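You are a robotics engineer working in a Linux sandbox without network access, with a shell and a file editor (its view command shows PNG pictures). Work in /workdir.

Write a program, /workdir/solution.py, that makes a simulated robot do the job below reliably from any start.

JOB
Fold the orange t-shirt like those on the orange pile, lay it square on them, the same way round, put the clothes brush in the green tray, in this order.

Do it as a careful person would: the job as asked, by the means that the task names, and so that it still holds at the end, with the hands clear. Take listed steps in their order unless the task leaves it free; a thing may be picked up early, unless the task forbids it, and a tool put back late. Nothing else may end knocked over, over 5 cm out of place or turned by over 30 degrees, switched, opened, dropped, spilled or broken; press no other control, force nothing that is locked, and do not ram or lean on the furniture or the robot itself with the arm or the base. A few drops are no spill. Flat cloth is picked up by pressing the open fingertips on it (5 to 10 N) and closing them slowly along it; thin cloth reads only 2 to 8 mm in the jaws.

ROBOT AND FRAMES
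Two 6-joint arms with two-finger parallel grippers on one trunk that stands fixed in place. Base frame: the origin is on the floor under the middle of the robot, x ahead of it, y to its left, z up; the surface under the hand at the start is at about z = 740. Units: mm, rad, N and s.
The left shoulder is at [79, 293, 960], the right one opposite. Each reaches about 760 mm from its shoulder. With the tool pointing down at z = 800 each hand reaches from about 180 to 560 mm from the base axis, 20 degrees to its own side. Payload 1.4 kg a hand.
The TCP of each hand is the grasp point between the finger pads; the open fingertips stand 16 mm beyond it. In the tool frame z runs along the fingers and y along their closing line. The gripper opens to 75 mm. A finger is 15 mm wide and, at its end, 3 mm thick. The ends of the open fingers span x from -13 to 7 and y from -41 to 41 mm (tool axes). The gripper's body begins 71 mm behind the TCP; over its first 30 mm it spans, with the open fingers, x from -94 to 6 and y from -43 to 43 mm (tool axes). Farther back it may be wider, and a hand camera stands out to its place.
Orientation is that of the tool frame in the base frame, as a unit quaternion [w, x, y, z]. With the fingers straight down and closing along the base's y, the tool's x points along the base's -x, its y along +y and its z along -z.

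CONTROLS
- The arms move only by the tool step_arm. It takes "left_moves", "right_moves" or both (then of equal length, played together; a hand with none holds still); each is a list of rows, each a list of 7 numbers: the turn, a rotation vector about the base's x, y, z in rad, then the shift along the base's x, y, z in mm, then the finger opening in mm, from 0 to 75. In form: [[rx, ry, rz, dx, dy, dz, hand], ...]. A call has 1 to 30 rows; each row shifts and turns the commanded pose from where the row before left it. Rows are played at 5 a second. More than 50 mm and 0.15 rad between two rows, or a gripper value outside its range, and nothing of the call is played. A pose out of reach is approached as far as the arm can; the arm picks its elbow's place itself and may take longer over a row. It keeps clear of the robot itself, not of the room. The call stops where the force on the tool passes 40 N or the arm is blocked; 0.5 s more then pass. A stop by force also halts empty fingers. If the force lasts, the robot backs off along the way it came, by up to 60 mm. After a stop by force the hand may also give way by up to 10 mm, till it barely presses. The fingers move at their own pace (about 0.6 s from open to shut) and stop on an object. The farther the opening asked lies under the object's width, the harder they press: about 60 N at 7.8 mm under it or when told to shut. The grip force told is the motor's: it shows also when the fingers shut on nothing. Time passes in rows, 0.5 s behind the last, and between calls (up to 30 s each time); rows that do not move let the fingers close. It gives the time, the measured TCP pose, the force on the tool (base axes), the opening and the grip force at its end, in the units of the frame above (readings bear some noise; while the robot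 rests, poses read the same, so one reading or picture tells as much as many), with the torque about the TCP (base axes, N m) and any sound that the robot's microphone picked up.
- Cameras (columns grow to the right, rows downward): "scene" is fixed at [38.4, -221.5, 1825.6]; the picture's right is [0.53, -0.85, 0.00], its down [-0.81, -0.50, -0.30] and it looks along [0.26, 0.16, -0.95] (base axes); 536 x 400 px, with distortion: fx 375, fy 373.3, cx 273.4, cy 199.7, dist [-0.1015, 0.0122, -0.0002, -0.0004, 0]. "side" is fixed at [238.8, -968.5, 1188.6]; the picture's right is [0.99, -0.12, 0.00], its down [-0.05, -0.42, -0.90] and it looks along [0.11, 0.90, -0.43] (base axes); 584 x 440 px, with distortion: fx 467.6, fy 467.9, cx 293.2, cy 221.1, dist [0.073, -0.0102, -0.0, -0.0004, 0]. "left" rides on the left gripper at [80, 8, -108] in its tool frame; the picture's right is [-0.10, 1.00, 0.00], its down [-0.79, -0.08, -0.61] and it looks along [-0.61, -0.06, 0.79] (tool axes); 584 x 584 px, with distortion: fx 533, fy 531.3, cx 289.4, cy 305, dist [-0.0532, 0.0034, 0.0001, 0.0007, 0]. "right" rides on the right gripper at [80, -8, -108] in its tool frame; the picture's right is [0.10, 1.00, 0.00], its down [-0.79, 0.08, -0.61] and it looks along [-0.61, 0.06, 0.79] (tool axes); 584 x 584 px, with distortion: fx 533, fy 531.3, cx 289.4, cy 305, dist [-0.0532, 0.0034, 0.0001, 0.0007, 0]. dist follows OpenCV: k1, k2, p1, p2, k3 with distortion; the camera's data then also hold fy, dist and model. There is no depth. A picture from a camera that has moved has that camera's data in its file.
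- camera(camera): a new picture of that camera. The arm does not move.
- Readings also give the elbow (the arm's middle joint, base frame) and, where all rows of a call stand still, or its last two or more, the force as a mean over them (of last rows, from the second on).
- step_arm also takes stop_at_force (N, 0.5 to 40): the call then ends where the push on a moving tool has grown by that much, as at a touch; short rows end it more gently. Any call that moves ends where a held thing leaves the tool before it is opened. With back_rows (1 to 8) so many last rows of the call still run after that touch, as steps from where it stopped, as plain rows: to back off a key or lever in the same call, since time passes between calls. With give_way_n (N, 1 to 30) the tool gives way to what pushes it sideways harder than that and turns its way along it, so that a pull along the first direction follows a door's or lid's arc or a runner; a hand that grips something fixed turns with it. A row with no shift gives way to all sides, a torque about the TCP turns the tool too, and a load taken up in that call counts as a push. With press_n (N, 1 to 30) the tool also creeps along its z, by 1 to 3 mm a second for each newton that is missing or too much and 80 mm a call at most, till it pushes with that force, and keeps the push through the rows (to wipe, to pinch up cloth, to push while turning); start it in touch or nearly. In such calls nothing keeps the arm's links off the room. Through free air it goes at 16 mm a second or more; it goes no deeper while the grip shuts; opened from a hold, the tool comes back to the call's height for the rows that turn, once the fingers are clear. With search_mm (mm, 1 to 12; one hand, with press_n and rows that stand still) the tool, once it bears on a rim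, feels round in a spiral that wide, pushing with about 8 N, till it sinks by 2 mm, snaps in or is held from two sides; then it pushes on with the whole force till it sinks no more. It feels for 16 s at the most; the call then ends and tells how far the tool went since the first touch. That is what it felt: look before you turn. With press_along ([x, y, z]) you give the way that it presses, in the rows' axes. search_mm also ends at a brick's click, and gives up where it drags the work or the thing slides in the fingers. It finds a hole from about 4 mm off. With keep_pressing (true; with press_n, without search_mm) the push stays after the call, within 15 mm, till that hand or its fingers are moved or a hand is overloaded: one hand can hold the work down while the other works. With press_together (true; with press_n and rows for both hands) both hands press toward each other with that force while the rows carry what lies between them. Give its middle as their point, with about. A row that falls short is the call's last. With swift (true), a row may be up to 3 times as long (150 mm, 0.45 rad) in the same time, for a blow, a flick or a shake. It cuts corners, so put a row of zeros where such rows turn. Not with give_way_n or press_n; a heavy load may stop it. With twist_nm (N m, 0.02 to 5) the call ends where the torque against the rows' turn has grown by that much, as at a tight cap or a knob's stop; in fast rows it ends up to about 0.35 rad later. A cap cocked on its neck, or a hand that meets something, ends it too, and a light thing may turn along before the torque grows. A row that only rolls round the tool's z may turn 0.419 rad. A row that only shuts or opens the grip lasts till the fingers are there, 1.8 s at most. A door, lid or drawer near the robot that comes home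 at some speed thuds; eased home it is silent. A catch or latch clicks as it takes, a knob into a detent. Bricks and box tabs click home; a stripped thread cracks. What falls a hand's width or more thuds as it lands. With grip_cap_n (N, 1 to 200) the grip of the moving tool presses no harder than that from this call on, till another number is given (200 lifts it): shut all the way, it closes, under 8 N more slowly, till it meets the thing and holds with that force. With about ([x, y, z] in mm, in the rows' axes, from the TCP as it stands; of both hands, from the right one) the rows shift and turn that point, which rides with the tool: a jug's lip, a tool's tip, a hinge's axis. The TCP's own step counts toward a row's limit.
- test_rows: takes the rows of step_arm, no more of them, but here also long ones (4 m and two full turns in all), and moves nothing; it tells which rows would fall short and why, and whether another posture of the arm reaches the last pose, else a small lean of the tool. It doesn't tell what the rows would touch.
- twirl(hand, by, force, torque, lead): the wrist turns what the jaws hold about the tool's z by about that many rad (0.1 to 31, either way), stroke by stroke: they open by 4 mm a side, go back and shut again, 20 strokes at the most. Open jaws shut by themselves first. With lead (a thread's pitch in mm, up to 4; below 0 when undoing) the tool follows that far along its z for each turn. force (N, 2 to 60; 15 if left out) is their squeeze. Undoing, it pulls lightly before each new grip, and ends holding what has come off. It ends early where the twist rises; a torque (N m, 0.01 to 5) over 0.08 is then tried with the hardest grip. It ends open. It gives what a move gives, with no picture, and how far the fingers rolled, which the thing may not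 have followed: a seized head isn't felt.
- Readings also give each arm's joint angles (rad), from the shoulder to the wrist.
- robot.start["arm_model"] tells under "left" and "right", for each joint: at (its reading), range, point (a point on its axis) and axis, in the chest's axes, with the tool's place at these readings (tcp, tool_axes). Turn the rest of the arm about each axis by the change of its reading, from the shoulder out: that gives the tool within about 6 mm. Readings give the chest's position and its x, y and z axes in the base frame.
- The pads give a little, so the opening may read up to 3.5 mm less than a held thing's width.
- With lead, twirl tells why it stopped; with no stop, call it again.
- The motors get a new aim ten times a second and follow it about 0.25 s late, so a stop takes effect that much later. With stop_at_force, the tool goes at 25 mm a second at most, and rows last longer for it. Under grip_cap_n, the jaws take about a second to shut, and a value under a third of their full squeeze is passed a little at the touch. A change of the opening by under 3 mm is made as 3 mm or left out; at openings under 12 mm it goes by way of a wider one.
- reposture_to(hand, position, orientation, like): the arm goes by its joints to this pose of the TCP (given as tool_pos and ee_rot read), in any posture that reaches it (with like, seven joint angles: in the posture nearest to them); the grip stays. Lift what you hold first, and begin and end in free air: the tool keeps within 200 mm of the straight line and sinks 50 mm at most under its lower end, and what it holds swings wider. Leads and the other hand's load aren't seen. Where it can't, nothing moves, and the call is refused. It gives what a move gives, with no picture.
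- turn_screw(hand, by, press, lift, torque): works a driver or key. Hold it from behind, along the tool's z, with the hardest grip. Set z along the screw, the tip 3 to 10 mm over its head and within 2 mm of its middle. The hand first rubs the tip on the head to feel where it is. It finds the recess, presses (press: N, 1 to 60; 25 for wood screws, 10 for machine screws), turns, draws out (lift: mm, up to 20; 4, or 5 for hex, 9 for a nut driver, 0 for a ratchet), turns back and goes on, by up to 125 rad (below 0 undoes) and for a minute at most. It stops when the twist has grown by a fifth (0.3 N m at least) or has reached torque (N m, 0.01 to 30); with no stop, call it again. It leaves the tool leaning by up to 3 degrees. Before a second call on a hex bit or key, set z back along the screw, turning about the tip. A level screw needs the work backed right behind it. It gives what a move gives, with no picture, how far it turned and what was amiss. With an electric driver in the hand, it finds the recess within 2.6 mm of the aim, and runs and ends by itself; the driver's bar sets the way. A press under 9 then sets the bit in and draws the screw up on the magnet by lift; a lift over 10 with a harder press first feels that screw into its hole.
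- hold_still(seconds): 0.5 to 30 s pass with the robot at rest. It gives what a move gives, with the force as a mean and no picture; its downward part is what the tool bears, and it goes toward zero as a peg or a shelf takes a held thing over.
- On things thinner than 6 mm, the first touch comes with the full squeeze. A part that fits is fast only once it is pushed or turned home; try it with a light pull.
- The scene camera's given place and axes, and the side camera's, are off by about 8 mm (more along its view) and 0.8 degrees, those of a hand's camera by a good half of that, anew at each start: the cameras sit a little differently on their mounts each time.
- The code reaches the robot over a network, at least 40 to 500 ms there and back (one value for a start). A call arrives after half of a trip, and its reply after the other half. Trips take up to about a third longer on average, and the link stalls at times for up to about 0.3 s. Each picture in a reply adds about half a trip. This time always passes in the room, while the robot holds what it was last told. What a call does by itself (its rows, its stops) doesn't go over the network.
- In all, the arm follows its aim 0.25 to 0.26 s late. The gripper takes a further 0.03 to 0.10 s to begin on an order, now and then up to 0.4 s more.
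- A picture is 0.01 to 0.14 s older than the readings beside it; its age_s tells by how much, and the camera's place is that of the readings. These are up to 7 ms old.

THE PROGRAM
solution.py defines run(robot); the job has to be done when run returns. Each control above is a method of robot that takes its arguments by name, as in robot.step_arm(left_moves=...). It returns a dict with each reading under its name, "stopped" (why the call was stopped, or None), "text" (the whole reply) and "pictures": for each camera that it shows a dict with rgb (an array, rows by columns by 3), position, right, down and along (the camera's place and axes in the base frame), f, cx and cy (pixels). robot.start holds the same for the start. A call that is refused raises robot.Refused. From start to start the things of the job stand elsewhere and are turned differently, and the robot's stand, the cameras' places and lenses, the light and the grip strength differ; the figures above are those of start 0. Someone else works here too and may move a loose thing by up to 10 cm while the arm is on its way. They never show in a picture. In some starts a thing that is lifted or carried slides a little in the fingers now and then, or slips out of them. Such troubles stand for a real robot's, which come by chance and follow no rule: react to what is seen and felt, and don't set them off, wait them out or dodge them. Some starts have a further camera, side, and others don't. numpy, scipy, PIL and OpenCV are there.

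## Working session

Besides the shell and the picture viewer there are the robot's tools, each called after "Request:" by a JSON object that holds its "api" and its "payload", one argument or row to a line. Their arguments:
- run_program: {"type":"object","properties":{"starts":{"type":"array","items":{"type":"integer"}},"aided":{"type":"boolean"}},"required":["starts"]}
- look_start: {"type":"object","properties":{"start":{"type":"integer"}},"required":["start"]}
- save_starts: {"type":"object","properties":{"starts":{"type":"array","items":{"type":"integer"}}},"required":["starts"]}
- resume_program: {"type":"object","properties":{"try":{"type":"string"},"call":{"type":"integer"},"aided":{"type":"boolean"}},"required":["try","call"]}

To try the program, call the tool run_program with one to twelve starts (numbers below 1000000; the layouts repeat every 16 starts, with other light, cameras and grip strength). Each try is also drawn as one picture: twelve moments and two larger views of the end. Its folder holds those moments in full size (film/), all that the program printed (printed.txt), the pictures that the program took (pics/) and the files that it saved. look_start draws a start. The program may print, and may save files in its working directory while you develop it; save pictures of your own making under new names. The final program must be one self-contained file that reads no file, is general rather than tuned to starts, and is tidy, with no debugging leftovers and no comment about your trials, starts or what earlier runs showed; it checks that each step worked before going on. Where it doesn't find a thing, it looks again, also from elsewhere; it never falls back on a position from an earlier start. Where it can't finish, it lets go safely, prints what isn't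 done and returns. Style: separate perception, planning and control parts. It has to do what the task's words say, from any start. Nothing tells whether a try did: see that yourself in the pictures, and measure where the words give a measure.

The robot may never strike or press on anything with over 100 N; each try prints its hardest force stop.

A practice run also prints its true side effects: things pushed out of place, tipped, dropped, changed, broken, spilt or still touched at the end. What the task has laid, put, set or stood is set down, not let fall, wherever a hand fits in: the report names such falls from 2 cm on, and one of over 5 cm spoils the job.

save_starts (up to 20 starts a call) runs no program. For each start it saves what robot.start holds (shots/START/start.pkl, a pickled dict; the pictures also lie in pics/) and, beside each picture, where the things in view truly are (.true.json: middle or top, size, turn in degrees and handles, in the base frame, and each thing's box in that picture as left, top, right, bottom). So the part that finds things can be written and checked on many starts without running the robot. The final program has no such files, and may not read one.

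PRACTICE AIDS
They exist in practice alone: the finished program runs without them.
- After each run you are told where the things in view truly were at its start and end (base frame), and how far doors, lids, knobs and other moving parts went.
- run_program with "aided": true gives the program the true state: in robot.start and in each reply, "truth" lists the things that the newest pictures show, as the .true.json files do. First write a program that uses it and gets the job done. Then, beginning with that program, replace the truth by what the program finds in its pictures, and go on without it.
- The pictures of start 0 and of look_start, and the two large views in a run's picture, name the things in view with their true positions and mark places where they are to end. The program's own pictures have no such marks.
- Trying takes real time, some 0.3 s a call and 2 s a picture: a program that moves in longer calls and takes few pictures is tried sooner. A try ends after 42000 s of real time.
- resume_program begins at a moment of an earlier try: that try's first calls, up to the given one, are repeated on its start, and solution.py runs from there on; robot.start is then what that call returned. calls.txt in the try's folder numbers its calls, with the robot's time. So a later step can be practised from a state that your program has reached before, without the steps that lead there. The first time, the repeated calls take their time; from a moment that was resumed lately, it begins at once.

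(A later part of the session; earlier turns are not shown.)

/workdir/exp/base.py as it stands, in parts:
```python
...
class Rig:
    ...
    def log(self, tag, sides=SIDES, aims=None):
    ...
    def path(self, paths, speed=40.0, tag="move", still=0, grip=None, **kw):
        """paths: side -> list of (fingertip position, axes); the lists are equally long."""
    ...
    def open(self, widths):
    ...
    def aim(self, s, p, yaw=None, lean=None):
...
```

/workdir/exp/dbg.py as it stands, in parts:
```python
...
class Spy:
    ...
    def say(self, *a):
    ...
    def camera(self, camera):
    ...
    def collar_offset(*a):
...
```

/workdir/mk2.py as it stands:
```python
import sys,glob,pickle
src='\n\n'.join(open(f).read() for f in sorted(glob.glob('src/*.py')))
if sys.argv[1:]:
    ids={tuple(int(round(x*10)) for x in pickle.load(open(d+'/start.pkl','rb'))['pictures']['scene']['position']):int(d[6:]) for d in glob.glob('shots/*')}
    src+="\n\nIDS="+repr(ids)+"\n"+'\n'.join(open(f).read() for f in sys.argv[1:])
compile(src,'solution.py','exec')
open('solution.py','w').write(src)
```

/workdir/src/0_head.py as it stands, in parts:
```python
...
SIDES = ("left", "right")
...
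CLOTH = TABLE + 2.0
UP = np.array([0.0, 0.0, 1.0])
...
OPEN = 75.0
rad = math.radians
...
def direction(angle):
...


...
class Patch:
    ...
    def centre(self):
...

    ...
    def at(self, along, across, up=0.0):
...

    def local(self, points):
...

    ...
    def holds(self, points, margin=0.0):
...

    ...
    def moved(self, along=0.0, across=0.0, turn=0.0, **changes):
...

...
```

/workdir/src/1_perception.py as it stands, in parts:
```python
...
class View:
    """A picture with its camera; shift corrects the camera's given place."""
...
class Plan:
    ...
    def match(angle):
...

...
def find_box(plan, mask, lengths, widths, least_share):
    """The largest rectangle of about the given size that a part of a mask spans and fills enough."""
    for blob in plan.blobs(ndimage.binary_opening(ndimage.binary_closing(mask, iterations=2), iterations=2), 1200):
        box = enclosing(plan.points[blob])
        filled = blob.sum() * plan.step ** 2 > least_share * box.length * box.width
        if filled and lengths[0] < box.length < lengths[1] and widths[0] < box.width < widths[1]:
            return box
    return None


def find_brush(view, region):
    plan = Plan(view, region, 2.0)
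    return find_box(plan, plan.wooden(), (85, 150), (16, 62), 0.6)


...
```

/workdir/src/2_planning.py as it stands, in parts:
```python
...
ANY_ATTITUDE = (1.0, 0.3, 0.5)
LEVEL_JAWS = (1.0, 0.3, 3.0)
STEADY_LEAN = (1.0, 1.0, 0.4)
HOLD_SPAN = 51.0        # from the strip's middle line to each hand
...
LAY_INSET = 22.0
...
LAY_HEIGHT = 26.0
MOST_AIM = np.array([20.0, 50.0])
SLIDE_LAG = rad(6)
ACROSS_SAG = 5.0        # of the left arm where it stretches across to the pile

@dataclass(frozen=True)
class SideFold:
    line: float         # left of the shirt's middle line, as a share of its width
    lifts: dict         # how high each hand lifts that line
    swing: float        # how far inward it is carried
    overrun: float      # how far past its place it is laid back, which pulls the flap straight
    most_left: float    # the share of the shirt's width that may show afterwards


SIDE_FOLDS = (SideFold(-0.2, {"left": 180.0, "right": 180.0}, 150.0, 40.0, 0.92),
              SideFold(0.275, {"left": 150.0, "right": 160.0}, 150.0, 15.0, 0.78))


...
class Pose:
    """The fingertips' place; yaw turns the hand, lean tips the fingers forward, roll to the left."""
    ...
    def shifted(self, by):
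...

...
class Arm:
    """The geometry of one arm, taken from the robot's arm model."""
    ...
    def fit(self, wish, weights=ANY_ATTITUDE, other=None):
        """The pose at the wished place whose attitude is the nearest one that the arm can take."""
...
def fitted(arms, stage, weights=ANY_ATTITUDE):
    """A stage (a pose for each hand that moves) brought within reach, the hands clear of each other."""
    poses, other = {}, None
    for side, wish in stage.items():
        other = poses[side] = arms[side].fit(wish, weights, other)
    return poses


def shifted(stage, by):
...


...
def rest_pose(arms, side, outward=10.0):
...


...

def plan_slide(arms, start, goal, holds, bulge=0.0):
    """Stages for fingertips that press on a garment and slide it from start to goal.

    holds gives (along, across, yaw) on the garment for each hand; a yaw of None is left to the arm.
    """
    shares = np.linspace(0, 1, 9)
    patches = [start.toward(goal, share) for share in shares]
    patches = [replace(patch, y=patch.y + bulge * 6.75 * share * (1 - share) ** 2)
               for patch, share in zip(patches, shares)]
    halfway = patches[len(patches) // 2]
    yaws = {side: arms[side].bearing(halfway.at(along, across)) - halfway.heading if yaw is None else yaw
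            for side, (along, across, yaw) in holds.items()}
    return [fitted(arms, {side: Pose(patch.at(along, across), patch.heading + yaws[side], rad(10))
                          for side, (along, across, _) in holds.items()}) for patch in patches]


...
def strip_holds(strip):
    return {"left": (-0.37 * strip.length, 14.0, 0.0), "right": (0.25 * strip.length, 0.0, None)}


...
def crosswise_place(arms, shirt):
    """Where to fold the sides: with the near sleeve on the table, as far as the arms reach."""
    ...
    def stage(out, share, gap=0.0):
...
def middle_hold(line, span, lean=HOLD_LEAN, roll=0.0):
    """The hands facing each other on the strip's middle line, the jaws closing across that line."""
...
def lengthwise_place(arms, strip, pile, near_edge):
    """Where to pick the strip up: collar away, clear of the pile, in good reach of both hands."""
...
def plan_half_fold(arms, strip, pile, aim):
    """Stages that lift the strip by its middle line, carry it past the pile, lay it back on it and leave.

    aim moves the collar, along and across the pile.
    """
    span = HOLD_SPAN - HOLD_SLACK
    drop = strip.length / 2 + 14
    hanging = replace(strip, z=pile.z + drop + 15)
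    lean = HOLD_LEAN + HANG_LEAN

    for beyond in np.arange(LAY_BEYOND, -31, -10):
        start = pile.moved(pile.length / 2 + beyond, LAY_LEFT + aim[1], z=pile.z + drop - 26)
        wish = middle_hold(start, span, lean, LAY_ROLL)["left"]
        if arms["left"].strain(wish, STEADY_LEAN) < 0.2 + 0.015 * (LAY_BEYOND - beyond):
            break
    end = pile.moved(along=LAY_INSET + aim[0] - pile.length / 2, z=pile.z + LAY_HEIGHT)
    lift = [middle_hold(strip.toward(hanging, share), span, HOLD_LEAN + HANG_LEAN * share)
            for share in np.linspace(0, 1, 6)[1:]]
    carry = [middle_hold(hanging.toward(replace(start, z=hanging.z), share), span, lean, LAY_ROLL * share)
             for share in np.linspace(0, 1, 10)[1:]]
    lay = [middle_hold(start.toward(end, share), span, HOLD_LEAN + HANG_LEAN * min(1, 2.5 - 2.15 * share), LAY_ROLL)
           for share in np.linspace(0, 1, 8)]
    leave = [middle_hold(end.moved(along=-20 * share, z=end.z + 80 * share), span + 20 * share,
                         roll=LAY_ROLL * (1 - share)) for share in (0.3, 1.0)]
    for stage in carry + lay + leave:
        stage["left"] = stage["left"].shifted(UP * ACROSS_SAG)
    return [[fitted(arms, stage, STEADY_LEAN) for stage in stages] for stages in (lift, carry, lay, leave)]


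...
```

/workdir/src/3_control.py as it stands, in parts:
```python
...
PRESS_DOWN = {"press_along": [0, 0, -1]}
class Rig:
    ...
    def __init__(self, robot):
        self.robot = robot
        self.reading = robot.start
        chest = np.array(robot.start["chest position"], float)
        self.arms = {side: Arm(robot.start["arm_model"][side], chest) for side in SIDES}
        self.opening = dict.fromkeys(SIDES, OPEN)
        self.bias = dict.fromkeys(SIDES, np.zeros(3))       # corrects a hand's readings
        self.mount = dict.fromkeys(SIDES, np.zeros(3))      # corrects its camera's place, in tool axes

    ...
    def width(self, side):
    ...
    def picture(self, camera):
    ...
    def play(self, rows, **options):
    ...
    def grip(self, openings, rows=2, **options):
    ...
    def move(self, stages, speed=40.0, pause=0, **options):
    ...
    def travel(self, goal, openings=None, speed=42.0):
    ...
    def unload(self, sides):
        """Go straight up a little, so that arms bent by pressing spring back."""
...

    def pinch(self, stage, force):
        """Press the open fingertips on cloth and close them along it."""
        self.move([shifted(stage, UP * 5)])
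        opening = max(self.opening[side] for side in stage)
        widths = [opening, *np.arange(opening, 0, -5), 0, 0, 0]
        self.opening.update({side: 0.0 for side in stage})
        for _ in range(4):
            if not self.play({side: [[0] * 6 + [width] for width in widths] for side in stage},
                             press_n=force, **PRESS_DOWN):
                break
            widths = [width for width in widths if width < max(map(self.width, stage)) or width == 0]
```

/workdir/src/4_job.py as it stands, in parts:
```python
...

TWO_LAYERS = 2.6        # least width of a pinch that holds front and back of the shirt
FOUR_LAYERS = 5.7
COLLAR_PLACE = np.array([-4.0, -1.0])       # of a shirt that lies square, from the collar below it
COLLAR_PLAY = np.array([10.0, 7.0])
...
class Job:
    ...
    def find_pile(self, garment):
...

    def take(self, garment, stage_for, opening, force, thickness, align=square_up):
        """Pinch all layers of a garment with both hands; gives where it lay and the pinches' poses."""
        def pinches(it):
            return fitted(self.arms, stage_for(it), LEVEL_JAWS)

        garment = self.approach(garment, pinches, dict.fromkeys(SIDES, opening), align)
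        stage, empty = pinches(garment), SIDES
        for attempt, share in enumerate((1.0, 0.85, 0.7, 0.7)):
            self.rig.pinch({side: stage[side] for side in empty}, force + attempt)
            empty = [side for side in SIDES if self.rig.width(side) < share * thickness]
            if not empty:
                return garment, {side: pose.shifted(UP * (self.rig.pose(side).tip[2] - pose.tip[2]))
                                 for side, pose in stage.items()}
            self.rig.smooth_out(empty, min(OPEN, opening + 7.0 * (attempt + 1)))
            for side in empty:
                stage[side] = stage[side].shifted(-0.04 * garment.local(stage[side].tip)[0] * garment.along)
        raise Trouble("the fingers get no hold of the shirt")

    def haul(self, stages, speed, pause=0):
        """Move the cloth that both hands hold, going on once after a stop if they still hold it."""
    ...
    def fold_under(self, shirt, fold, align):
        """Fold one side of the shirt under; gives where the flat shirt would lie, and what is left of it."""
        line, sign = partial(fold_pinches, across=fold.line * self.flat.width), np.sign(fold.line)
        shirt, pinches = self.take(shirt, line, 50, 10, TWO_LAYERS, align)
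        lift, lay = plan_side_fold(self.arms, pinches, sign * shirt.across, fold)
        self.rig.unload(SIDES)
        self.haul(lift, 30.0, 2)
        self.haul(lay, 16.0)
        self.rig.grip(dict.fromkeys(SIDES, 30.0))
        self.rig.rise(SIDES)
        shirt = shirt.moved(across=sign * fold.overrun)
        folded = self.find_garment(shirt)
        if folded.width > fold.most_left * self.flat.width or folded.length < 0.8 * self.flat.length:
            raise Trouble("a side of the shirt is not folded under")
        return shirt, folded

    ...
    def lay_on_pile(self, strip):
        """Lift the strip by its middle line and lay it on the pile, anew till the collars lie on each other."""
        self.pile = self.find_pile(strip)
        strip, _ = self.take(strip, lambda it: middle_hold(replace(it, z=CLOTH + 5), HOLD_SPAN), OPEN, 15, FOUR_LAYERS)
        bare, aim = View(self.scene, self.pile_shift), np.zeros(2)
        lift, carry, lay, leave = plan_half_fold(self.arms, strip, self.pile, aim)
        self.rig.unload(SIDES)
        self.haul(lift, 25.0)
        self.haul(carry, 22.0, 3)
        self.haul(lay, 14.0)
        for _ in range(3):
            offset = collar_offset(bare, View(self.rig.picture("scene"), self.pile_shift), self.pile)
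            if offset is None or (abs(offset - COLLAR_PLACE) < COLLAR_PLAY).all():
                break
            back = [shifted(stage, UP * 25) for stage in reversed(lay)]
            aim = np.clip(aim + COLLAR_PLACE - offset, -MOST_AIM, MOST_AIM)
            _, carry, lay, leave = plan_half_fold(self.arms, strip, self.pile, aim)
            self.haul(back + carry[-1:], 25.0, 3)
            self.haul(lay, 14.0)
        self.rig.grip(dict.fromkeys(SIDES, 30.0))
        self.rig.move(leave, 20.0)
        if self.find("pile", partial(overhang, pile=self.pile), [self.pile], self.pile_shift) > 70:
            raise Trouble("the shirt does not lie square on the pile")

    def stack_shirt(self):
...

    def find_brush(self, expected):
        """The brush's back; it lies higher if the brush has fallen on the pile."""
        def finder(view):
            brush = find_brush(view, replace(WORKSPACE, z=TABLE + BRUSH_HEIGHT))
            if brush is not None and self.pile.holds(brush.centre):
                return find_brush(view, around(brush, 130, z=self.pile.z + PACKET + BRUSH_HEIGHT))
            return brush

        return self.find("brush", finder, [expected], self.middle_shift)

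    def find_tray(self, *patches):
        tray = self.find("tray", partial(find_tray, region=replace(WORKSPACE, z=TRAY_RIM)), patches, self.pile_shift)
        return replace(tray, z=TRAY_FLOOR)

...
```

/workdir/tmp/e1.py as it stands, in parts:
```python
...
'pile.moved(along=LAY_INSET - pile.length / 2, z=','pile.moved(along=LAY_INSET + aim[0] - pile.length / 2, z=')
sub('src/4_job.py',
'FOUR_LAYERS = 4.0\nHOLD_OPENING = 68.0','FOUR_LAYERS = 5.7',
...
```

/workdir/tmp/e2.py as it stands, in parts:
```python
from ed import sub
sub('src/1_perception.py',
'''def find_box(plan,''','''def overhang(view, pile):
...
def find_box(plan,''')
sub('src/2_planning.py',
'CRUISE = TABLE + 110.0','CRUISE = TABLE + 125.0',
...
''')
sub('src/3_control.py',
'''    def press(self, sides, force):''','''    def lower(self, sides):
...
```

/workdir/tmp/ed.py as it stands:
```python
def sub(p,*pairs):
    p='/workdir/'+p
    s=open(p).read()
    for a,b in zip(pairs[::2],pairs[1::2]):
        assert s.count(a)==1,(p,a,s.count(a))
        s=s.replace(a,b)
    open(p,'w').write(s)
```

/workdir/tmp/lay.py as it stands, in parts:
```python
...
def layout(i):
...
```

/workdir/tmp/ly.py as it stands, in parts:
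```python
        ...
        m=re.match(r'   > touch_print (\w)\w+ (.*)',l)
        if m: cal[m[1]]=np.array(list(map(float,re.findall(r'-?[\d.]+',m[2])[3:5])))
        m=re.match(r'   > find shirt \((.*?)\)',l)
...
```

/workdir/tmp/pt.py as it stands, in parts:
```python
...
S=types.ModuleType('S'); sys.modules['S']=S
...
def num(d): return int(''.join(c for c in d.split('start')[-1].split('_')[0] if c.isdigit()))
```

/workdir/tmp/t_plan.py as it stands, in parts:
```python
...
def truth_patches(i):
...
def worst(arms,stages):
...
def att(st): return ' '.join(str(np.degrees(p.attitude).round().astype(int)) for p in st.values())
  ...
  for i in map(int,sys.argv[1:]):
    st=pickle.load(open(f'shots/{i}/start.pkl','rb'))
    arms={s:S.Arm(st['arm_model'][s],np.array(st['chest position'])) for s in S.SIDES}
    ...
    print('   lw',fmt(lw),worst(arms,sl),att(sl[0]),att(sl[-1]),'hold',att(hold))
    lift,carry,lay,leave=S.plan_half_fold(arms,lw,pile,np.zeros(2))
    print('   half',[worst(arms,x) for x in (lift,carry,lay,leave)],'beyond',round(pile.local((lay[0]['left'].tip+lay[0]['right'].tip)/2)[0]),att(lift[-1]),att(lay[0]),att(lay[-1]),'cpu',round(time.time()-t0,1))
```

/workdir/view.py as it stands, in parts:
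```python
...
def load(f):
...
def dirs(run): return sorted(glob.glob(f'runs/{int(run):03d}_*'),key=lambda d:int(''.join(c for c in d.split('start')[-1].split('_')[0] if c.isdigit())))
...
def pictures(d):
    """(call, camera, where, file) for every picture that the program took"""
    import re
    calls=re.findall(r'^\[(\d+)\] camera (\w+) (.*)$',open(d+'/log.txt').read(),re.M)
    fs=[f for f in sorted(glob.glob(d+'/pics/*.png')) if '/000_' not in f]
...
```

View /workdir/tmp/a.png

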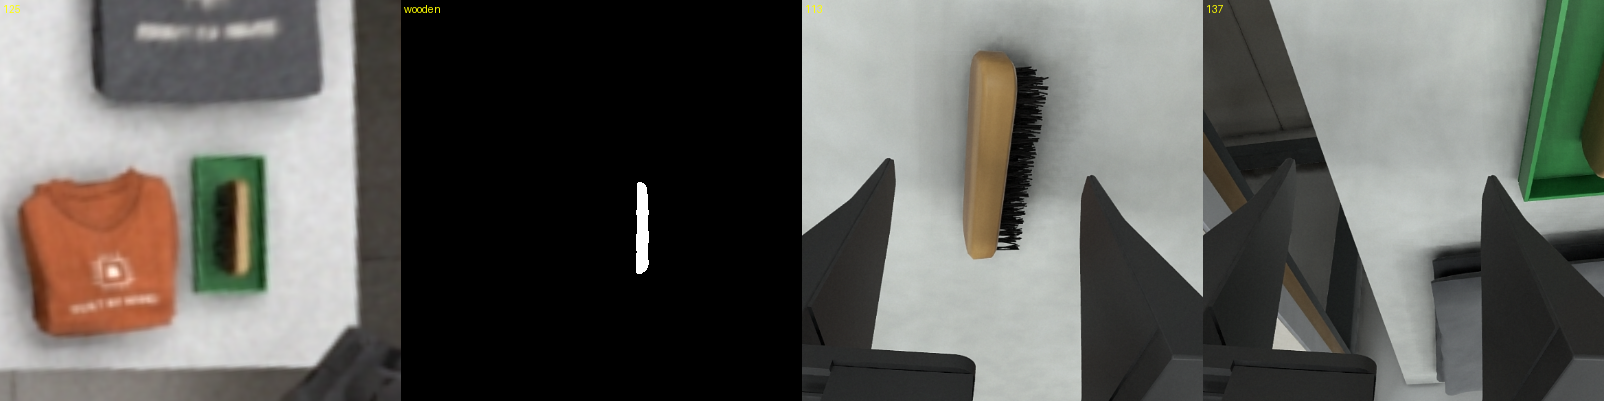

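```bash
cd /workdir/tmp && cat > e3.py <<'EOF'
from ed import sub
sub('src/1_perception.py',
'''    """The largest rectangle of about the given size that a part of a mask spans and fills enough."""
''','''    """The largest rectangle of about the given size, on a light ground, that a part of a mask fills enough."""
    light = np.maximum(plan.red, plan.green) > 0.45
''',
'''        if filled and lengths[0] < box.length < lengths[1] and widths[0] < box.width < widths[1]:
''','''        sized = lengths[0] < box.length < lengths[1] and widths[0] < box.width < widths[1]
        if filled and sized and light[box.holds(plan.points, 50) & ~blob].mean() > 0.55:
''',
'iterations=2), iterations=2), 1200)','iterations=2), iterations=2), 900)',
'(85, 150), (16, 62)','(85, 150), (8, 62)')
sub('src/2_planning.py',
'''def plan_slide(arms, start, goal, holds, bulge=0.0):
    """Stages for fingertips that press on a garment and slide it from start to goal.
''','''def plan_slide(arms, start, goal, holds, bulge=0.0):
    """Stages for fingertips that press on a garment, draw it taut and slide it from start to goal.
''',
'''    return [fitted(arms, {side: Pose(patch.at(along, across), patch.heading + yaws[side], rad(10))
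                          for side, (along, across, _) in holds.items()}) for patch in patches]
''','''    stretches = 1 + SLIDE_STRETCH * np.minimum(1, 0.4 * np.sign(shares) + shares)
    weights = {side: ANY_ATTITUDE if yaw is None else LEVEL_JAWS for side, (_, _, yaw) in holds.items()}
    return [fitted(arms, {side: Pose(patch.at(along * stretch, across), patch.heading + yaws[side], rad(10))
                          for side, (along, across, _) in holds.items()}, weights)
            for patch, stretch in zip(patches, stretches)]
''',
'''arms[side].fit(wish, weights, other)
    return poses''','''arms[side].fit(wish, weights[side] if isinstance(weights, dict) else weights, other)
    return poses''',
'(-0.37 * strip.length, 14.0, 0.0)','(-0.37 * strip.length, STRIP_ACROSS, 0.0)',
'SLIDE_LAG =','STRIP_ACROSS = -4.0\nSLIDE_STRETCH = 0.06\nLAY_WEIGHTS = STEADY_LEAN\nTUFT = 0.0\nSLIDE_LAG =',
'MOST_AIM = np.array([20.0, 50.0])','MOST_AIM = np.array([20.0, 50.0, 0.25])',
'''    end = pile.moved(along=LAY_INSET + aim[0] - pile.length / 2, z=''','''    end = pile.moved(along=LAY_INSET + aim[0] - pile.length / 2, turn=aim[2], z=''',
'LAY_LEFT + aim[1], z=','LAY_LEFT + aim[1], aim[2], z=',
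'''    return [[fitted(arms, stage, STEADY_LEAN) for stage in stages] for stages in (lift, carry, lay, leave)]
''','''    def trailing(stage, share):
        poses = fitted(arms, stage, LAY_WEIGHTS)
        return fitted(arms, {side: wish.shifted(share * TUFT * ((wish.axes - poses[side].axes)[:, 2] @ pile.along) * pile.along)
                             for side, wish in stage.items()}, LAY_WEIGHTS)

    lay = [trailing(stage, share) for stage, share in zip(lay, np.linspace(0, 1, len(lay)))]
    lift, carry, leave = ([fitted(arms, stage, LAY_WEIGHTS) for stage in stages] for stages in (lift, carry, leave))
    return lift, carry, lay, leave
''')
sub('src/3_control.py',
'''    def pinch(self, stage, force):
        """Press the open fingertips on cloth and close them along it."""
        self.move([shifted(stage, UP * 5)])
        opening = max(self.opening[side] for side in stage)
        widths = [opening, *np.arange(opening, 0, -5), 0, 0, 0]
        self.opening.update({side: 0.0 for side in stage})
        for _ in range(4):
            if not self.play({side: [[0] * 6 + [width] for width in widths] for side in stage},
                             press_n=force, **PRESS_DOWN):
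                break
            widths = [width for width in widths if width < max(map(self.width, stage)) or width == 0]
''','''    def pinch(self, stage, force, creep=0.0):
        """Press the open fingertips on cloth and close them along it; pressing pushes them ahead by creep."""
        self.move([shifted(stage, UP * 5)])
        opening = max(self.opening[side] for side in stage)
        widths, start = [opening, *np.arange(opening, 0, -5), 0, 0, 0], self.stage(stage)
        self.opening.update({side: 0.0 for side in stage})
        for _ in range(4):
            rows = {}
            for side, pose in start.items():
                back = (pose.tip - self.pose(side).tip) * [1, 1, 0] - creep * direction(pose.yaw)
                rows[side] = [[0, 0, 0, *(back / 3 * (0 < i <= 3)), width] for i, width in enumerate(widths)]
            if not self.play(rows, press_n=force, **PRESS_DOWN):
                break
            widths = [width for width in widths if width < max(map(self.width, stage))] + [0]
''')
sub('src/4_job.py',
'''    def take(self, garment, stage_for, opening, force, thickness, align=square_up):''','''    def take(self, garment, stage_for, pinch, align=square_up):''',
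'dict.fromkeys(SIDES, opening), align)\n        stage,','dict.fromkeys(SIDES, pinch.opening), align)\n        stage,',
'for side in empty}, force + attempt)','for side in empty}, pinch.force + attempt, pinch.creep)',
'if self.rig.width(side) < share * thickness]','if not share * pinch.thickness <= self.rig.width(side) < WAD]',
'min(OPEN, opening + 7.0 * (attempt + 1))','min(OPEN, pinch.opening + 7.0 * (attempt + 1))',
'enumerate((1.0, 0.85, 0.7, 0.7))','enumerate((1.0, 0.75, 0.55, 0.55))',
'line, 50, 10, TWO_LAYERS, align)','line, SHIRT_PINCH, align)',
'HOLD_SPAN), OPEN, 15, FOUR_LAYERS)','HOLD_SPAN), STRIP_PINCH)',
'''TWO_LAYERS = 2.6        # least width of a pinch that holds front and back of the shirt
FOUR_LAYERS = 5.7
''','''@dataclass(frozen=True)
class Pinch:
    opening: float
    force: float
    thickness: float    # the least that the fingers hold if they have all layers
    creep: float = 0.0  # how far that force pushes leaning fingertips ahead


SHIRT_PINCH = Pinch(50.0, 10.0, 2.6)
STRIP_PINCH = Pinch(OPEN, 15.0, 5.5, 12.0)
WAD = 16.0              # fingers that stay wider than this have jammed
''',
'bare, aim = View(self.scene, self.pile_shift), np.zeros(2)','bare, aim = View(self.scene, self.pile_shift), np.zeros(3)',
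'aim + COLLAR_PLACE - offset,','aim + (COLLAR_PLACE - offset) @ [[1, 0, 0], [0, 0, 1 / 160]],')
EOF
python3 e3.py && cd .. && sed -i 's/np.zeros(2))/np.zeros(3))/' tmp/t_plan.py && cat > tmp/t2.py <<'EOF'
from t_plan import *
for i in map(int,sys.argv[1:]):
    st=pickle.load(open(f'shots/{i}/start.pkl','rb'))
    arms={s:S.Arm(st['arm_model'][s],np.array(st['chest position'])) for s in S.SIDES}
    shirt,pile,brush,tray=truth_patches(i)
    lw=S.lengthwise_place(arms,S.replace(S.crosswise_place(arms,shirt),width=150),pile,shirt.x-shirt.length/2)
    for W,T in (((1,1,.4),28),((.5,1,1),0),((.3,1,1.5),0)):
        S.LAY_WEIGHTS=W; S.TUFT=T
        lift,carry,lay,leave=S.plan_half_fold(arms,lw,pile,np.zeros(3))
        print(i,W,[worst(arms,x) for x in (lift,carry,lay,leave)],att(lay[0]),'|',att(lay[-1]),[pile.local(p.tip).round() for p in lay[-1].values()])
EOF
python3 tmp/t2.py 4 15 5 12; cat > tmp/t3.py <<'EOF'
from pt import *
from view import pictures
import re,ast
for d in dirs('022')+dirs('019'):
    L=open(d+'/log.txt').read().split('\n'); out=[]
    for k,c,w,f in pictures(d):
        if c=='scene' and ('find_brush' in w or w.startswith('stow') or 'find_tray' in w) and k<135:
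            i=next(i for i,l in enumerate(L) if l.startswith(f'[{k}] camera')); b=[l for l in L[i+1:i+3] if l.startswith('   brush')]
            v=S.View(load(f)); r=S.find_brush(v,S.replace(S.WORKSPACE,z=768)); t=S.find_tray(v,S.replace(S.WORKSPACE,z=754))
            tr=np.array(re.findall(r'-?[\d.]+',b[0])[:2],float) if b else None
            out.append(('-' if r is None else '?' if tr is None else f'{np.linalg.norm(r.centre[:2]-tr):.0f}')+('' if t else '!'))
    print(num(d),' '.join(out),end=' | ')
EOF
python3 tmp/t3.py
```

```text
4 (1, 1, 0.4) [8, 7, 8, 8] [-75  77  65] [ 81  49 -25] | [-86  46  27] [82 34  5] [array([-80.,  55.]), array([-72., -55.])]
4 (0.5, 1, 1) [8, 8, 8, 7] [-56  91  22] [ 76  57 -22] | [-85  49  21] [ 74  39 -17] [array([-77.,  55.]), array([-78., -55.])]
4 (0.3, 1, 1.5) [8, 8, 8, 7] [-54  91  19] [ 72  59 -18] | [-85  50  19] [ 72  41 -18] [array([-77.,  55.]), array([-78., -55.])]
15 (1, 1, 0.4) [8, 8, 7, 8] [-88  63  55] [ 76  54 -17] | [-89  43  18] [79 33 14] [array([-78.,  55.]), array([-68., -55.])]
15 (0.5, 1, 1) [8, 8, 8, 7] [-68  79  24] [ 74  57 -18] | [-89  43  18] [ 66  38 -17] [array([-78.,  55.]), array([-78., -55.])]
15 (0.3, 1, 1.5) [8, 8, 8, 7] [-63  79  20] [ 73  58 -18] | [-89  43  18] [ 63  41 -18] [array([-78.,  55.]), array([-78., -55.])]
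5 (1, 1, 0.4) [8, 8, 8, 8] [-86  61  32] [ 82  53 -17] | [-87  43  18] [82 34  7] [array([-78.,  55.]), array([-71., -55.])]
5 (0.5, 1, 1) [7, 8, 8, 7] [-78  66  22] [ 80  57 -18] | [-87  43  18] [ 71  38 -17] [array([-78.,  55.]), array([-77., -55.])]
5 (0.3, 1, 1.5) [7, 8, 8, 7] [-72  65  19] [ 79  58 -18] | [-87  43  18] [ 68  41 -18] [array([-78.,  55.]), array([-77., -55.])]
12 (1, 1, 0.4) [8, 8, 8, 7] [-87  62  54] [ 83  53 -22] | [-89  43  18] [82 36 -4] [array([-78.,  55.]), array([-75., -55.])]
12 (0.5, 1, 1) [7, 8, 8, 7] [-66  77  25] [ 79  58 -21] | [-89  43  18] [ 76  40 -17] [array([-78.,  55.]), array([-78., -55.])]
12 (0.3, 1, 1.5) [7, 8, 8, 7] [-60  78  20] [ 77  59 -18] | [-89  43  18] [ 74  42 -18] [array([-78.,  55.]), array([-78., -55.])]
33 18 20 22 22 31 31 31 31 | 34 26 25 25 26 26 | 35  | 36 8 13 13 21 22 | 37 14! 12! 12 9 9 | 38 24 21 21 19 18 | 39  | 41 9 10 10 11 11 | 42 21 18 18 17 17 | 44 4 5 5 4 4 | 46 11! 10! 9 6 7 | 47 8 7 7 10 10 | 1 8! 5! 5 5 4 | 2 22! 19! 19 20 20 | 3 28 24 24 25 25 | 4 13 13 13 14 14 | 5 12 10 10 9 9 | 6 18 17 17 19 18 | 7 1 2 3 2 6 6 | 8 6! 5! 5 7 7 | 11 13 9 8 11 11 | 13 17 13 13 10 11 | 14 11! 12! 12 12 12 | 15 10 10 10 13 13 | 
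```

```bash
cd /workdir && cat > exp/v7.py <<'EOF'
def vary(sid, spy):
    Y = (0.5, 1.0, 1.0)
    V = {"base": {}, "tuft": {"TUFT": 40.0}, "yawR": {"LAY_WEIGHTS": {"left": STEADY_LEAN, "right": Y}}, "yawLR": {"LAY_WEIGHTS": Y}, "aim": {}, "twist": {}}
    order = ["base", "twist", "aim", "tuft", "yawLR", "yawR"]
    keep = {k: globals()[k] for v in V.values() for k in v}
    def lay_on_pile(self, strip):
        self.pile = self.find_pile(strip)
        strip, _ = self.take(strip, lambda it: middle_hold(replace(it, z=CLOTH + 5), HOLD_SPAN), STRIP_PINCH)
        bare = View(self.scene, self.pile_shift)
        self.rig.unload(SIDES)
        lay = None
        for i, name in enumerate(order):
            globals().update(keep); globals().update(V[name])
            back = lay and [shifted(s, UP * 25) for s in lay[::-1]]
            lift, carry, lay, leave = plan_half_fold(self.arms, strip, self.pile, np.array([0, 0, rad(7) if name in ("aim", "twist") else 0.0]))
            if i == 0:
                self.haul(lift, 25.0)
                self.haul(carry, 22.0, 3)
            elif name != "twist":
                self.haul(back + carry[-1:], 25.0, 3)
            if name == "twist":
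                self.haul([self.rig.stage(), lay[-1]], 3.0)
            else:
                if i == 0: spy.say("CYCLE hang", name); spy.camera("scene")
                self.haul(lay, 14.0)
            spy.say("CYCLE laid", name); collar_offset(bare, View(self.rig.picture("scene"), self.pile_shift), self.pile)
        self.rig.grip(dict.fromkeys(SIDES, 30.0))
        self.rig.move(leave, 20.0)
        p = self.pile
        self.rig.travel({"left": rest_pose(self.arms, "left"), "right": self.arms["right"].fit(Pose(p.at(-85, -8, 215), p.heading, rad(-15)))}, {"right": OPEN})
        spy.say("CYCLE end", name); spy.camera("scene"); spy.camera("right")
    Job.lay_on_pile = lay_on_pile

def main(spy):
    Job(spy).stack_shirt()
EOF
python3 mk2.py exp/dbg.py exp/v7.py
```

```text
(no output)
```

Request:
{"api": "run_program", "payload": {
  "starts": [51,55,53,54,61,52,63,56,60,58],
  "aided": true
}}

```text
start 51: the program ran to its end; ended at 272 s after 106 calls; force stops 0; side effects: none; picture: runs/023_start51/film.png
truly, at the start (base frame, mm): orange shop t-shirt middle [562.0, 185.0, 742.0], its own corners (two of the hem, then the upper outer ends) [[772.0, 41.0, 742.0], [762.0, 342.0, 743.0], [453.0, 411.0, 743.0], [469.0, -49.0, 743.0]], the middle of its top edge [382.0, 179.0, 742.0], 100% lying open; clothes brush middle [480.0, 567.0, 755.0], turned -38.0 degrees; green tray top [505.0, -345.0, 744.0], turned -90.0 degrees; folded orange t-shirt middle [496.0, -166.0, 770.0], turned -86.0 degrees; folded orange t-shirt middle [503.0, -171.0, 750.0], turned -88.0 degrees
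truly, at the end (base frame, mm): orange shop t-shirt middle [479.0, -178.0, 799.0], its own corners (two of the hem, then the upper outer ends) [[491.0, -100.0, 785.0], [580.0, -204.0, 782.0], [532.0, -153.0, 787.0], [538.0, -223.0, 804.0]], the middle of its top edge [588.0, -207.0, 784.0], 28% lying open; clothes brush middle [480.0, 567.0, 755.0], turned -38.0 degrees; green tray top [505.0, -345.0, 744.0], turned -90.0 degrees; folded orange t-shirt middle [496.0, -166.0, 770.0], turned -86.0 degrees; folded orange t-shirt middle [503.0, -171.0, 750.0], turned -88.0 degrees; green tray middle [505.0, -345.0, 750.0], turned -90.0 degrees

start 55: the program ran to its end; ended at 252 s after 97 calls; force stops 0; side effects: none; picture: runs/023_start55/film.png
truly, at the start (base frame, mm): orange shop t-shirt middle [462.0, 185.0, 742.0], its own corners (two of the hem, then the upper outer ends) [[672.0, 41.0, 742.0], [662.0, 342.0, 743.0], [353.0, 411.0, 743.0], [369.0, -49.0, 743.0]], the middle of its top edge [282.0, 179.0, 742.0], 100% lying open; clothes brush middle [413.0, 521.0, 755.0], turned 136.0 degrees; green tray top [405.0, -345.0, 744.0], turned -90.0 degrees; folded orange t-shirt middle [382.0, -177.0, 770.0], turned -83.0 degrees; folded orange t-shirt middle [389.0, -180.0, 750.0], turned -85.0 degrees; green tray middle [405.0, -345.0, 750.0], turned -90.0 degrees
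truly, at the end (base frame, mm): orange shop t-shirt middle [366.0, -197.0, 794.0], its own corners (two of the hem, then the upper outer ends) [[441.0, -130.0, 785.0], [474.0, -224.0, 787.0], [400.0, -161.0, 786.0], [428.0, -189.0, 793.0]], the middle of its top edge [459.0, -196.0, 786.0], 28% lying open; clothes brush middle [413.0, 521.0, 755.0], turned 136.0 degrees; green tray top [405.0, -345.0, 744.0], turned -90.0 degrees; folded orange t-shirt middle [382.0, -177.0, 770.0], turned -83.0 degrees; folded orange t-shirt middle [389.0, -180.0, 750.0], turned -85.0 degrees; green tray middle [405.0, -345.0, 750.0], turned -90.0 degrees

start 53: the program ran to its end; ended at 294 s after 102 calls; force stops 0; side effects: none; picture: runs/023_start53/film.png
truly, at the start (base frame, mm): orange shop t-shirt middle [462.0, 35.0, 742.0], its own corners (two of the hem, then the upper outer ends) [[672.0, -109.0, 742.0], [662.0, 192.0, 743.0], [353.0, 261.0, 743.0], [369.0, -199.0, 743.0]], the middle of its top edge [282.0, 29.0, 742.0], 100% lying open; clothes brush middle [415.0, 429.0, 755.0], turned -62.0 degrees; green tray top [405.0, -495.0, 744.0], turned -90.0 degrees; folded orange t-shirt middle [384.0, -318.0, 770.0], turned -87.0 degrees; folded orange t-shirt middle [391.0, -324.0, 750.0], turned -90.0 degrees
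truly, at the end (base frame, mm): orange shop t-shirt middle [372.0, -325.0, 794.0], its own corners (two of the hem, then the upper outer ends) [[437.0, -272.0, 785.0], [468.0, -352.0, 786.0], [418.0, -305.0, 786.0], [432.0, -360.0, 800.0]], the middle of its top edge [472.0, -330.0, 782.0], 29% lying open; clothes brush middle [415.0, 429.0, 755.0], turned -62.0 degrees; green tray top [405.0, -495.0, 744.0], turned -90.0 degrees; folded orange t-shirt middle [384.0, -318.0, 770.0], turned -87.0 degrees; folded orange t-shirt middle [391.0, -324.0, 750.0], turned -90.0 degrees; green tray middle [405.0, -495.0, 750.0], turned -90.0 degrees

start 54: the program ran to its end; ended at 268 s after 103 calls; force stops 0; side effects: none; picture: runs/023_start54/film.png
truly, at the start (base frame, mm): orange shop t-shirt middle [562.0, 85.0, 742.0], its own corners (two of the hem, then the upper outer ends) [[772.0, -59.0, 742.0], [762.0, 242.0, 743.0], [453.0, 311.0, 743.0], [469.0, -149.0, 743.0]], the middle of its top edge [382.0, 79.0, 742.0], 100% lying open; clothes brush middle [483.0, 399.0, 755.0], turned 127.0 degrees; green tray top [505.0, -445.0, 744.0], turned -90.0 degrees; folded orange t-shirt middle [495.0, -268.0, 770.0], turned -98.0 degrees; folded orange t-shirt middle [498.0, -275.0, 750.0], turned -100.0 degrees; green tray middle [505.0, -445.0, 750.0], turned -90.0 degrees
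truly, at the end (base frame, mm): orange shop t-shirt middle [485.0, -269.0, 796.0], its own corners (two of the hem, then the upper outer ends) [[555.0, -245.0, 783.0], [558.0, -303.0, 789.0], [527.0, -234.0, 795.0], [555.0, -272.0, 791.0]], the middle of its top edge [585.0, -272.0, 783.0], 27% lying open; clothes brush middle [483.0, 399.0, 755.0], turned 127.0 degrees; green tray top [505.0, -445.0, 744.0], turned -90.0 degrees; folded orange t-shirt middle [494.0, -268.0, 770.0], turned -98.0 degrees; folded orange t-shirt middle [498.0, -275.0, 750.0], turned -100.0 degrees; green tray middle [505.0, -445.0, 750.0], turned -90.0 degrees

start 61: the program ran to its end; ended at 276 s after 97 calls; force stops 0; side effects: none; picture: runs/023_start61/film.png
truly, at the start (base frame, mm): orange shop t-shirt middle [462.0, 135.0, 742.0], its own corners (two of the hem, then the upper outer ends) [[672.0, -9.0, 742.0], [662.0, 292.0, 743.0], [353.0, 361.0, 743.0], [369.0, -99.0, 743.0]], the middle of its top edge [282.0, 129.0, 742.0], 100% lying open; clothes brush middle [435.0, 542.0, 755.0], turned -17.0 degrees; green tray top [405.0, -395.0, 744.0], turned -90.0 degrees; folded orange t-shirt middle [388.0, -221.0, 770.0], turned -89.0 degrees; folded orange t-shirt middle [395.0, -227.0, 750.0], turned -91.0 degrees; green tray middle [405.0, -395.0, 750.0], turned -90.0 degrees
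truly, at the end (base frame, mm): orange shop t-shirt middle [376.0, -234.0, 793.0], its own corners (two of the hem, then the upper outer ends) [[479.0, -172.0, 787.0], [472.0, -273.0, 787.0], [442.0, -226.0, 793.0], [424.0, -253.0, 797.0]], the middle of its top edge [463.0, -233.0, 790.0], 29% lying open; clothes brush middle [435.0, 542.0, 755.0], turned -17.0 degrees; green tray top [405.0, -395.0, 744.0], turned -90.0 degrees; folded orange t-shirt middle [388.0, -221.0, 770.0], turned -89.0 degrees; folded orange t-shirt middle [395.0, -227.0, 750.0], turned -92.0 degrees; green tray middle [405.0, -395.0, 750.0], turned -90.0 degrees

start 52: the program ran to its end; ended at 262 s after 95 calls; force stops 0; side effects: none; picture: runs/023_start52/film.png
truly, at the start (base frame, mm): orange shop t-shirt middle [562.0, -15.0, 742.0], its own corners (two of the hem, then the upper outer ends) [[772.0, -159.0, 742.0], [762.0, 142.0, 743.0], [453.0, 211.0, 743.0], [469.0, -249.0, 743.0]], the middle of its top edge [382.0, -21.0, 742.0], 100% lying open; clothes brush middle [419.0, 388.0, 755.0], turned -3.0 degrees; green tray top [505.0, -545.0, 744.0], turned -90.0 degrees; folded orange t-shirt middle [478.0, -362.0, 770.0], turned -85.0 degrees; folded orange t-shirt middle [485.0, -367.0, 750.0], turned -88.0 degrees
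truly, at the end (base frame, mm): orange shop t-shirt middle [484.0, -365.0, 793.0], its own corners (two of the hem, then the upper outer ends) [[567.0, -299.0, 785.0], [579.0, -402.0, 787.0], [530.0, -343.0, 788.0], [571.0, -333.0, 783.0]], the middle of its top edge [576.0, -401.0, 795.0], 29% lying open; clothes brush middle [419.0, 388.0, 755.0], turned -3.0 degrees; green tray top [505.0, -545.0, 744.0], turned -90.0 degrees; folded orange t-shirt middle [477.0, -362.0, 770.0], turned -85.0 degrees; folded orange t-shirt middle [485.0, -367.0, 750.0], turned -88.0 degrees; green tray middle [505.0, -545.0, 750.0], turned -90.0 degrees

start 63: the program ran to its end; ended at 251 s after 98 calls; force stops 0; side effects: none; picture: runs/023_start63/film.png
truly, at the start (base frame, mm): orange shop t-shirt middle [462.0, -15.0, 742.0], its own corners (two of the hem, then the upper outer ends) [[672.0, -159.0, 742.0], [662.0, 142.0, 743.0], [353.0, 211.0, 743.0], [369.0, -249.0, 743.0]], the middle of its top edge [282.0, -21.0, 742.0], 100% lying open; clothes brush middle [451.0, 314.0, 755.0], turned -77.0 degrees; green tray top [405.0, -545.0, 744.0], turned -90.0 degrees; folded orange t-shirt middle [395.0, -363.0, 770.0], turned -89.0 degrees; folded orange t-shirt middle [402.0, -369.0, 750.0], turned -91.0 degrees; green tray middle [405.0, -545.0, 750.0], turned -90.0 degrees
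truly, at the end (base frame, mm): orange shop t-shirt middle [397.0, -356.0, 793.0], its own corners (two of the hem, then the upper outer ends) [[480.0, -251.0, 763.0], [501.0, -402.0, 790.0], [418.0, -315.0, 786.0], [476.0, -361.0, 790.0]], the middle of its top edge [485.0, -380.0, 794.0], 29% lying open; clothes brush middle [451.0, 314.0, 755.0], turned -77.0 degrees; green tray top [405.0, -545.0, 744.0], turned -90.0 degrees; folded orange t-shirt middle [394.0, -363.0, 770.0], turned -88.0 degrees; folded orange t-shirt middle [402.0, -369.0, 750.0], turned -91.0 degrees; green tray middle [405.0, -545.0, 750.0], turned -90.0 degrees

start 56: the program ran to its end; ended at 262 s after 97 calls; force stops 0; side effects: none; picture: runs/023_start56/film.png
truly, at the start (base frame, mm): orange shop t-shirt middle [412.0, 35.0, 742.0], its own corners (two of the hem, then the upper outer ends) [[622.0, -109.0, 742.0], [612.0, 192.0, 743.0], [303.0, 261.0, 743.0], [319.0, -199.0, 743.0]], the middle of its top edge [232.0, 29.0, 742.0], 100% lying open; clothes brush middle [251.0, 339.0, 755.0], turned 148.0 degrees; green tray top [355.0, -495.0, 744.0], turned -90.0 degrees; folded orange t-shirt middle [333.0, -319.0, 770.0], turned -93.0 degrees; folded orange t-shirt middle [338.0, -326.0, 750.0], turned -96.0 degrees; green tray middle [355.0, -495.0, 750.0], turned -90.0 degrees
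truly, at the end (base frame, mm): orange shop t-shirt middle [325.0, -323.0, 794.0], its own corners (two of the hem, then the upper outer ends) [[408.0, -272.0, 792.0], [426.0, -352.0, 789.0], [378.0, -305.0, 795.0], [394.0, -332.0, 789.0]], the middle of its top edge [414.0, -358.0, 793.0], 28% lying open; clothes brush middle [251.0, 339.0, 755.0], turned 148.0 degrees; green tray top [355.0, -495.0, 744.0], turned -90.0 degrees; folded orange t-shirt middle [333.0, -319.0, 770.0], turned -93.0 degrees; folded orange t-shirt middle [338.0, -326.0, 750.0], turned -96.0 degrees; green tray middle [355.0, -495.0, 750.0], turned -90.0 degrees

start 60: the program ran to its end; ended at 262 s after 99 calls; force stops 0; side effects: none; picture: runs/023_start60/film.png
truly, at the start (base frame, mm): orange shop t-shirt middle [512.0, 35.0, 742.0], its own corners (two of the hem, then the upper outer ends) [[722.0, -109.0, 742.0], [712.0, 192.0, 743.0], [403.0, 261.0, 743.0], [419.0, -199.0, 743.0]], the middle of its top edge [332.0, 29.0, 742.0], 100% lying open; clothes brush middle [461.0, 353.0, 755.0], turned -67.0 degrees; green tray top [455.0, -495.0, 744.0], turned -90.0 degrees; folded orange t-shirt middle [438.0, -321.0, 770.0], turned -89.0 degrees; folded orange t-shirt middle [445.0, -327.0, 750.0], turned -91.0 degrees; green tray middle [455.0, -495.0, 750.0], turned -90.0 degrees
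truly, at the end (base frame, mm): orange shop t-shirt middle [441.0, -324.0, 793.0], its own corners (two of the hem, then the upper outer ends) [[538.0, -214.0, 772.0], [523.0, -369.0, 787.0], [513.0, -320.0, 785.0], [511.0, -334.0, 794.0]], the middle of its top edge [530.0, -338.0, 786.0], 29% lying open; clothes brush middle [461.0, 353.0, 755.0], turned -67.0 degrees; green tray top [455.0, -495.0, 744.0], turned -90.0 degrees; folded orange t-shirt middle [438.0, -321.0, 770.0], turned -89.0 degrees; folded orange t-shirt middle [445.0, -327.0, 750.0], turned -91.0 degrees; green tray middle [455.0, -495.0, 750.0], turned -90.0 degrees

start 58: the program ran to its end; ended at 253 s after 98 calls; force stops 0; side effects: none; picture: runs/023_start58/film.png
truly, at the start (base frame, mm): orange shop t-shirt middle [512.0, 35.0, 742.0], its own corners (two of the hem, then the upper outer ends) [[722.0, -109.0, 742.0], [712.0, 192.0, 743.0], [403.0, 261.0, 743.0], [419.0, -199.0, 743.0]], the middle of its top edge [332.0, 29.0, 742.0], 100% lying open; clothes brush middle [400.0, 377.0, 755.0], turned 156.0 degrees; green tray top [455.0, -495.0, 744.0], turned -90.0 degrees; folded orange t-shirt middle [433.0, -318.0, 770.0], turned -94.0 degrees; folded orange t-shirt middle [438.0, -325.0, 750.0], turned -97.0 degrees; green tray middle [455.0, -495.0, 750.0], turned -90.0 degrees
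truly, at the end (base frame, mm): orange shop t-shirt middle [421.0, -329.0, 794.0], its own corners (two of the hem, then the upper outer ends) [[525.0, -278.0, 785.0], [510.0, -367.0, 787.0], [468.0, -301.0, 785.0], [475.0, -365.0, 799.0]], the middle of its top edge [514.0, -337.0, 788.0], 26% lying open; clothes brush middle [400.0, 377.0, 755.0], turned 156.0 degrees; green tray top [455.0, -495.0, 744.0], turned -90.0 degrees; folded orange t-shirt middle [433.0, -318.0, 770.0], turned -94.0 degrees; folded orange t-shirt middle [438.0, -325.0, 750.0], turned -97.0 degrees; green tray middle [455.0, -495.0, 750.0], turned -90.0 degrees
```

```bash
cd /workdir && python3 tmp/sl.py 023 | cut -c5-; python3 - <<'EOF'
import sys,re,ast,numpy as np
sys.path.insert(0,'.');sys.path.insert(0,'tmp')
from view import *
from lay import layout
def I(a): return ','.join(f'{x:.0f}' for x in np.ravel(a))
A={}
for d in dirs('023'):
    n=int(d.split('start')[-1]); pl=layout(n%16)['folded orange t-shirt']; pc=np.array(pl['centre'][:2]); th=np.radians(pl['yaw']+90); F=np.array([[np.cos(th),np.sin(th)],[-np.sin(th),np.cos(th)]])
    L=open(d+'/log.txt').read().split('\n'); out=[]
    pins=[l for l in L if re.match(r'\[\d+\] pinch<take<lay',l)]
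    for i,l in enumerate(L):
        if l.startswith('CYCLE') and L[i+2].startswith('{') and 'hang' not in l:
            t=ast.literal_eval(L[i+2]); c=(np.array(t['own_corners'][:2]+[t['neck']])[:,:2]-pc)@F.T
            out.append(f"{c[2,1]:.0f}({c[0,1]:.0f},{c[1,1]:.0f})"); A.setdefault(l[6:],[]).append([c[2,0],c[2,1],c[:2,1].mean(),c[0,1]-c[1,1]])
    P=[]
    for l in pins:
        tips=[np.array(x.split(),float) for x in re.findall(r'\| [lr]\d+ \[([-\d ]+)\]',l)]
        P.append('/'.join(re.findall(r'w=([\d.]+)',l))+(f' d{np.linalg.norm((tips[0]-tips[1])[:2]):.0f}' if len(tips)>1 else '')+('S' if 'STOP' in l else ''))
    print(n,' '.join(f'{o:13s}' for o in out),P)
for k,v in A.items(): print(k,np.mean(v,0).round(),np.std(v,0).round())
EOF
S=170 C=16 python3 tmp/cyc.py 023 >/dev/null; S=190 N=2 K=2 LAST=1 python3 v3.py 023
```

```text
51 w 146>153 z775>774 hem 11,-32 > 16,-37 | L -141,2 > -144,-14 att -0,10,0 > 1,10,1 z 746,742 | R 95,-5 > 95,-4 d 235,240
52 w 144>154 z768>768 hem 21,-20 > 36,-29 | L -140,-9 > -157,-36 att -0,10,0 > 8,10,1 z 748,751 | R 93,4 > 98,14 d 233,260
53 w 152>156 z766>765 hem 31,-21 > 38,-27 | L -141,-5 > -143,-4 att -0,10,0 > 3,9,2 z 744,742 | R 95,-1 > 97,5 d 237,240
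54 w 146>148 z771>772 hem 17,-10 > 25,-17 | L -143,-5 > -153,-16 att -1,10,0 > 2,11,1 z 743,744 | R 95,-0 > 95,-3 d 238,249
55 w 146>159 z766>770 hem 18,-14 > 46,-25 | L -151,-7 > -162,-15 att -0,10,0 > 5,-12,1 z 743,749 | R 106,-2 > 103,-2 d 257,266
56 w 157>165 z767>773 hem 48,-39 > 79,-45 | L -139,-3 > -154,-21 att 0,10,0 > 5,-18,0 z 745,746 | R 93,-1 > 97,4 d 232,253
58 w 150>178 z766>768 hem 68,-16 > 123,-44 | L -140,-2 > -150,-34 att -0,10,0 > 8,10,0 z 744,745 | R 93,-2 > 93,5 d 233,246
60 w 150>150 z766>763 hem 34,-9 > 36,-14 | L -137,-6 > -148,-26 att 1,10,0 > 4,11,0 z 747,748 | R 92,-0 > 96,7 d 229,246
61 w 150>153 z770>766 hem 28,-18 > 39,-17 | L -147,-6 > -155,-8 att -0,10,0 > 4,-10,1 z 743,745 | R 101,2 > 103,3 d 248,258
63 w 152>155 z767>767 hem 58,-17 > 96,-21 | L -133,-2 > -146,-24 att 0,10,0 > 6,6,0 z 745,747 | R 89,-1 > 94,9 d 222,242
51 -41(88,-33)   -32(89,-33)   -23(82,-47)   -41(77,-47)   -45(68,-48)   -47(66,-44)   -47(66,-44)   ['75.1/74.5 d103', '18.6/18.1 d88S', '4.3/7.0 d97', '74.8', '3.2', '74.8', '4.6']
52 -43(46,-66)   -38(50,-62)   -31(58,-48)   -36(59,-43)   -48(41,-45)   -47(55,-49)   -47(55,-49)   ['74.8/74.6 d93', '6.6/7.0 d83']
53 -7(50,-23)    -0(54,-22)    8(58,-27)     1(55,-30)     -13(44,-36)   -17(43,-38)   -17(43,-38)   ['74.7/74.7 d101', '4.8/6.7 d89', '74.7', '6.3']
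54 2(35,-29)     16(45,-20)    23(43,-18)    -0(26,-26)    4(27,-27)     7(31,-26)     9(31,-26)     ['75.0/75.0 d100', '38.9/38.5 d91S', '6.6/5.1 d93', '75.0', '6.8']
55 -29(50,-66)   -23(55,-63)   -8(58,-51)    -30(44,-63)   -29(43,-59)   -28(39,-58)   -28(39,-58)   ['75.1/74.4 d117', '6.7/6.7 d102']
56 -37(70,-67)   -27(77,-63)   -13(73,-39)   -15(65,-31)   -32(55,-33)   -34(51,-28)   -35(51,-28)   ['74.8/75.0 d94', '6.4/7.2 d81']
58 -4(69,-53)    1(73,-52)     13(87,-36)    -4(78,-44)    -14(57,-44)   -12(46,-44)   -13(46,-44)   ['75.0/74.9 d99', '7.4/7.8 d84']
60 -17(97,-45)   -6(107,-40)   3(115,-34)    -10(103,-45)  -21(103,-48)  -20(105,-50)  -19(105,-49)  ['74.5/74.8 d87', '6.4/6.7 d66']
61 -18(26,-41)   -5(40,-37)    2(57,-34)     -15(44,-50)   -17(45,-52)   -17(45,-53)   -13(47,-53)   ['74.9/74.9 d110', '6.5/5.5 d81']
63 -25(92,-64)   -17(98,-58)   -3(112,-35)   -18(114,-38)  -25(100,-43)  -19(111,-41)  -19(110,-41)  ['74.8/74.8 d86', '35.7/36.0 d72S', '6.5/6.5 d75']
laid base [ 86. -22.   7. 111.] [ 4. 15. 13. 31.]
laid twist [ 82. -13.  12. 114.] [ 4. 16. 12. 30.]
laid aim [ 85.  -3.  19. 111.] [ 6. 16. 12. 26.]
laid tuft [ 88. -17.  13. 108.] [ 6. 14. 14. 28.]
laid yawLR [ 84. -24.   8. 102.] [ 5. 15. 12. 28.]
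laid yawR [ 85. -23.   8. 102.] [ 6. 16. 13. 29.]
end yawR [ 86. -23.   8. 103.] [ 7. 16. 13. 29.]
```

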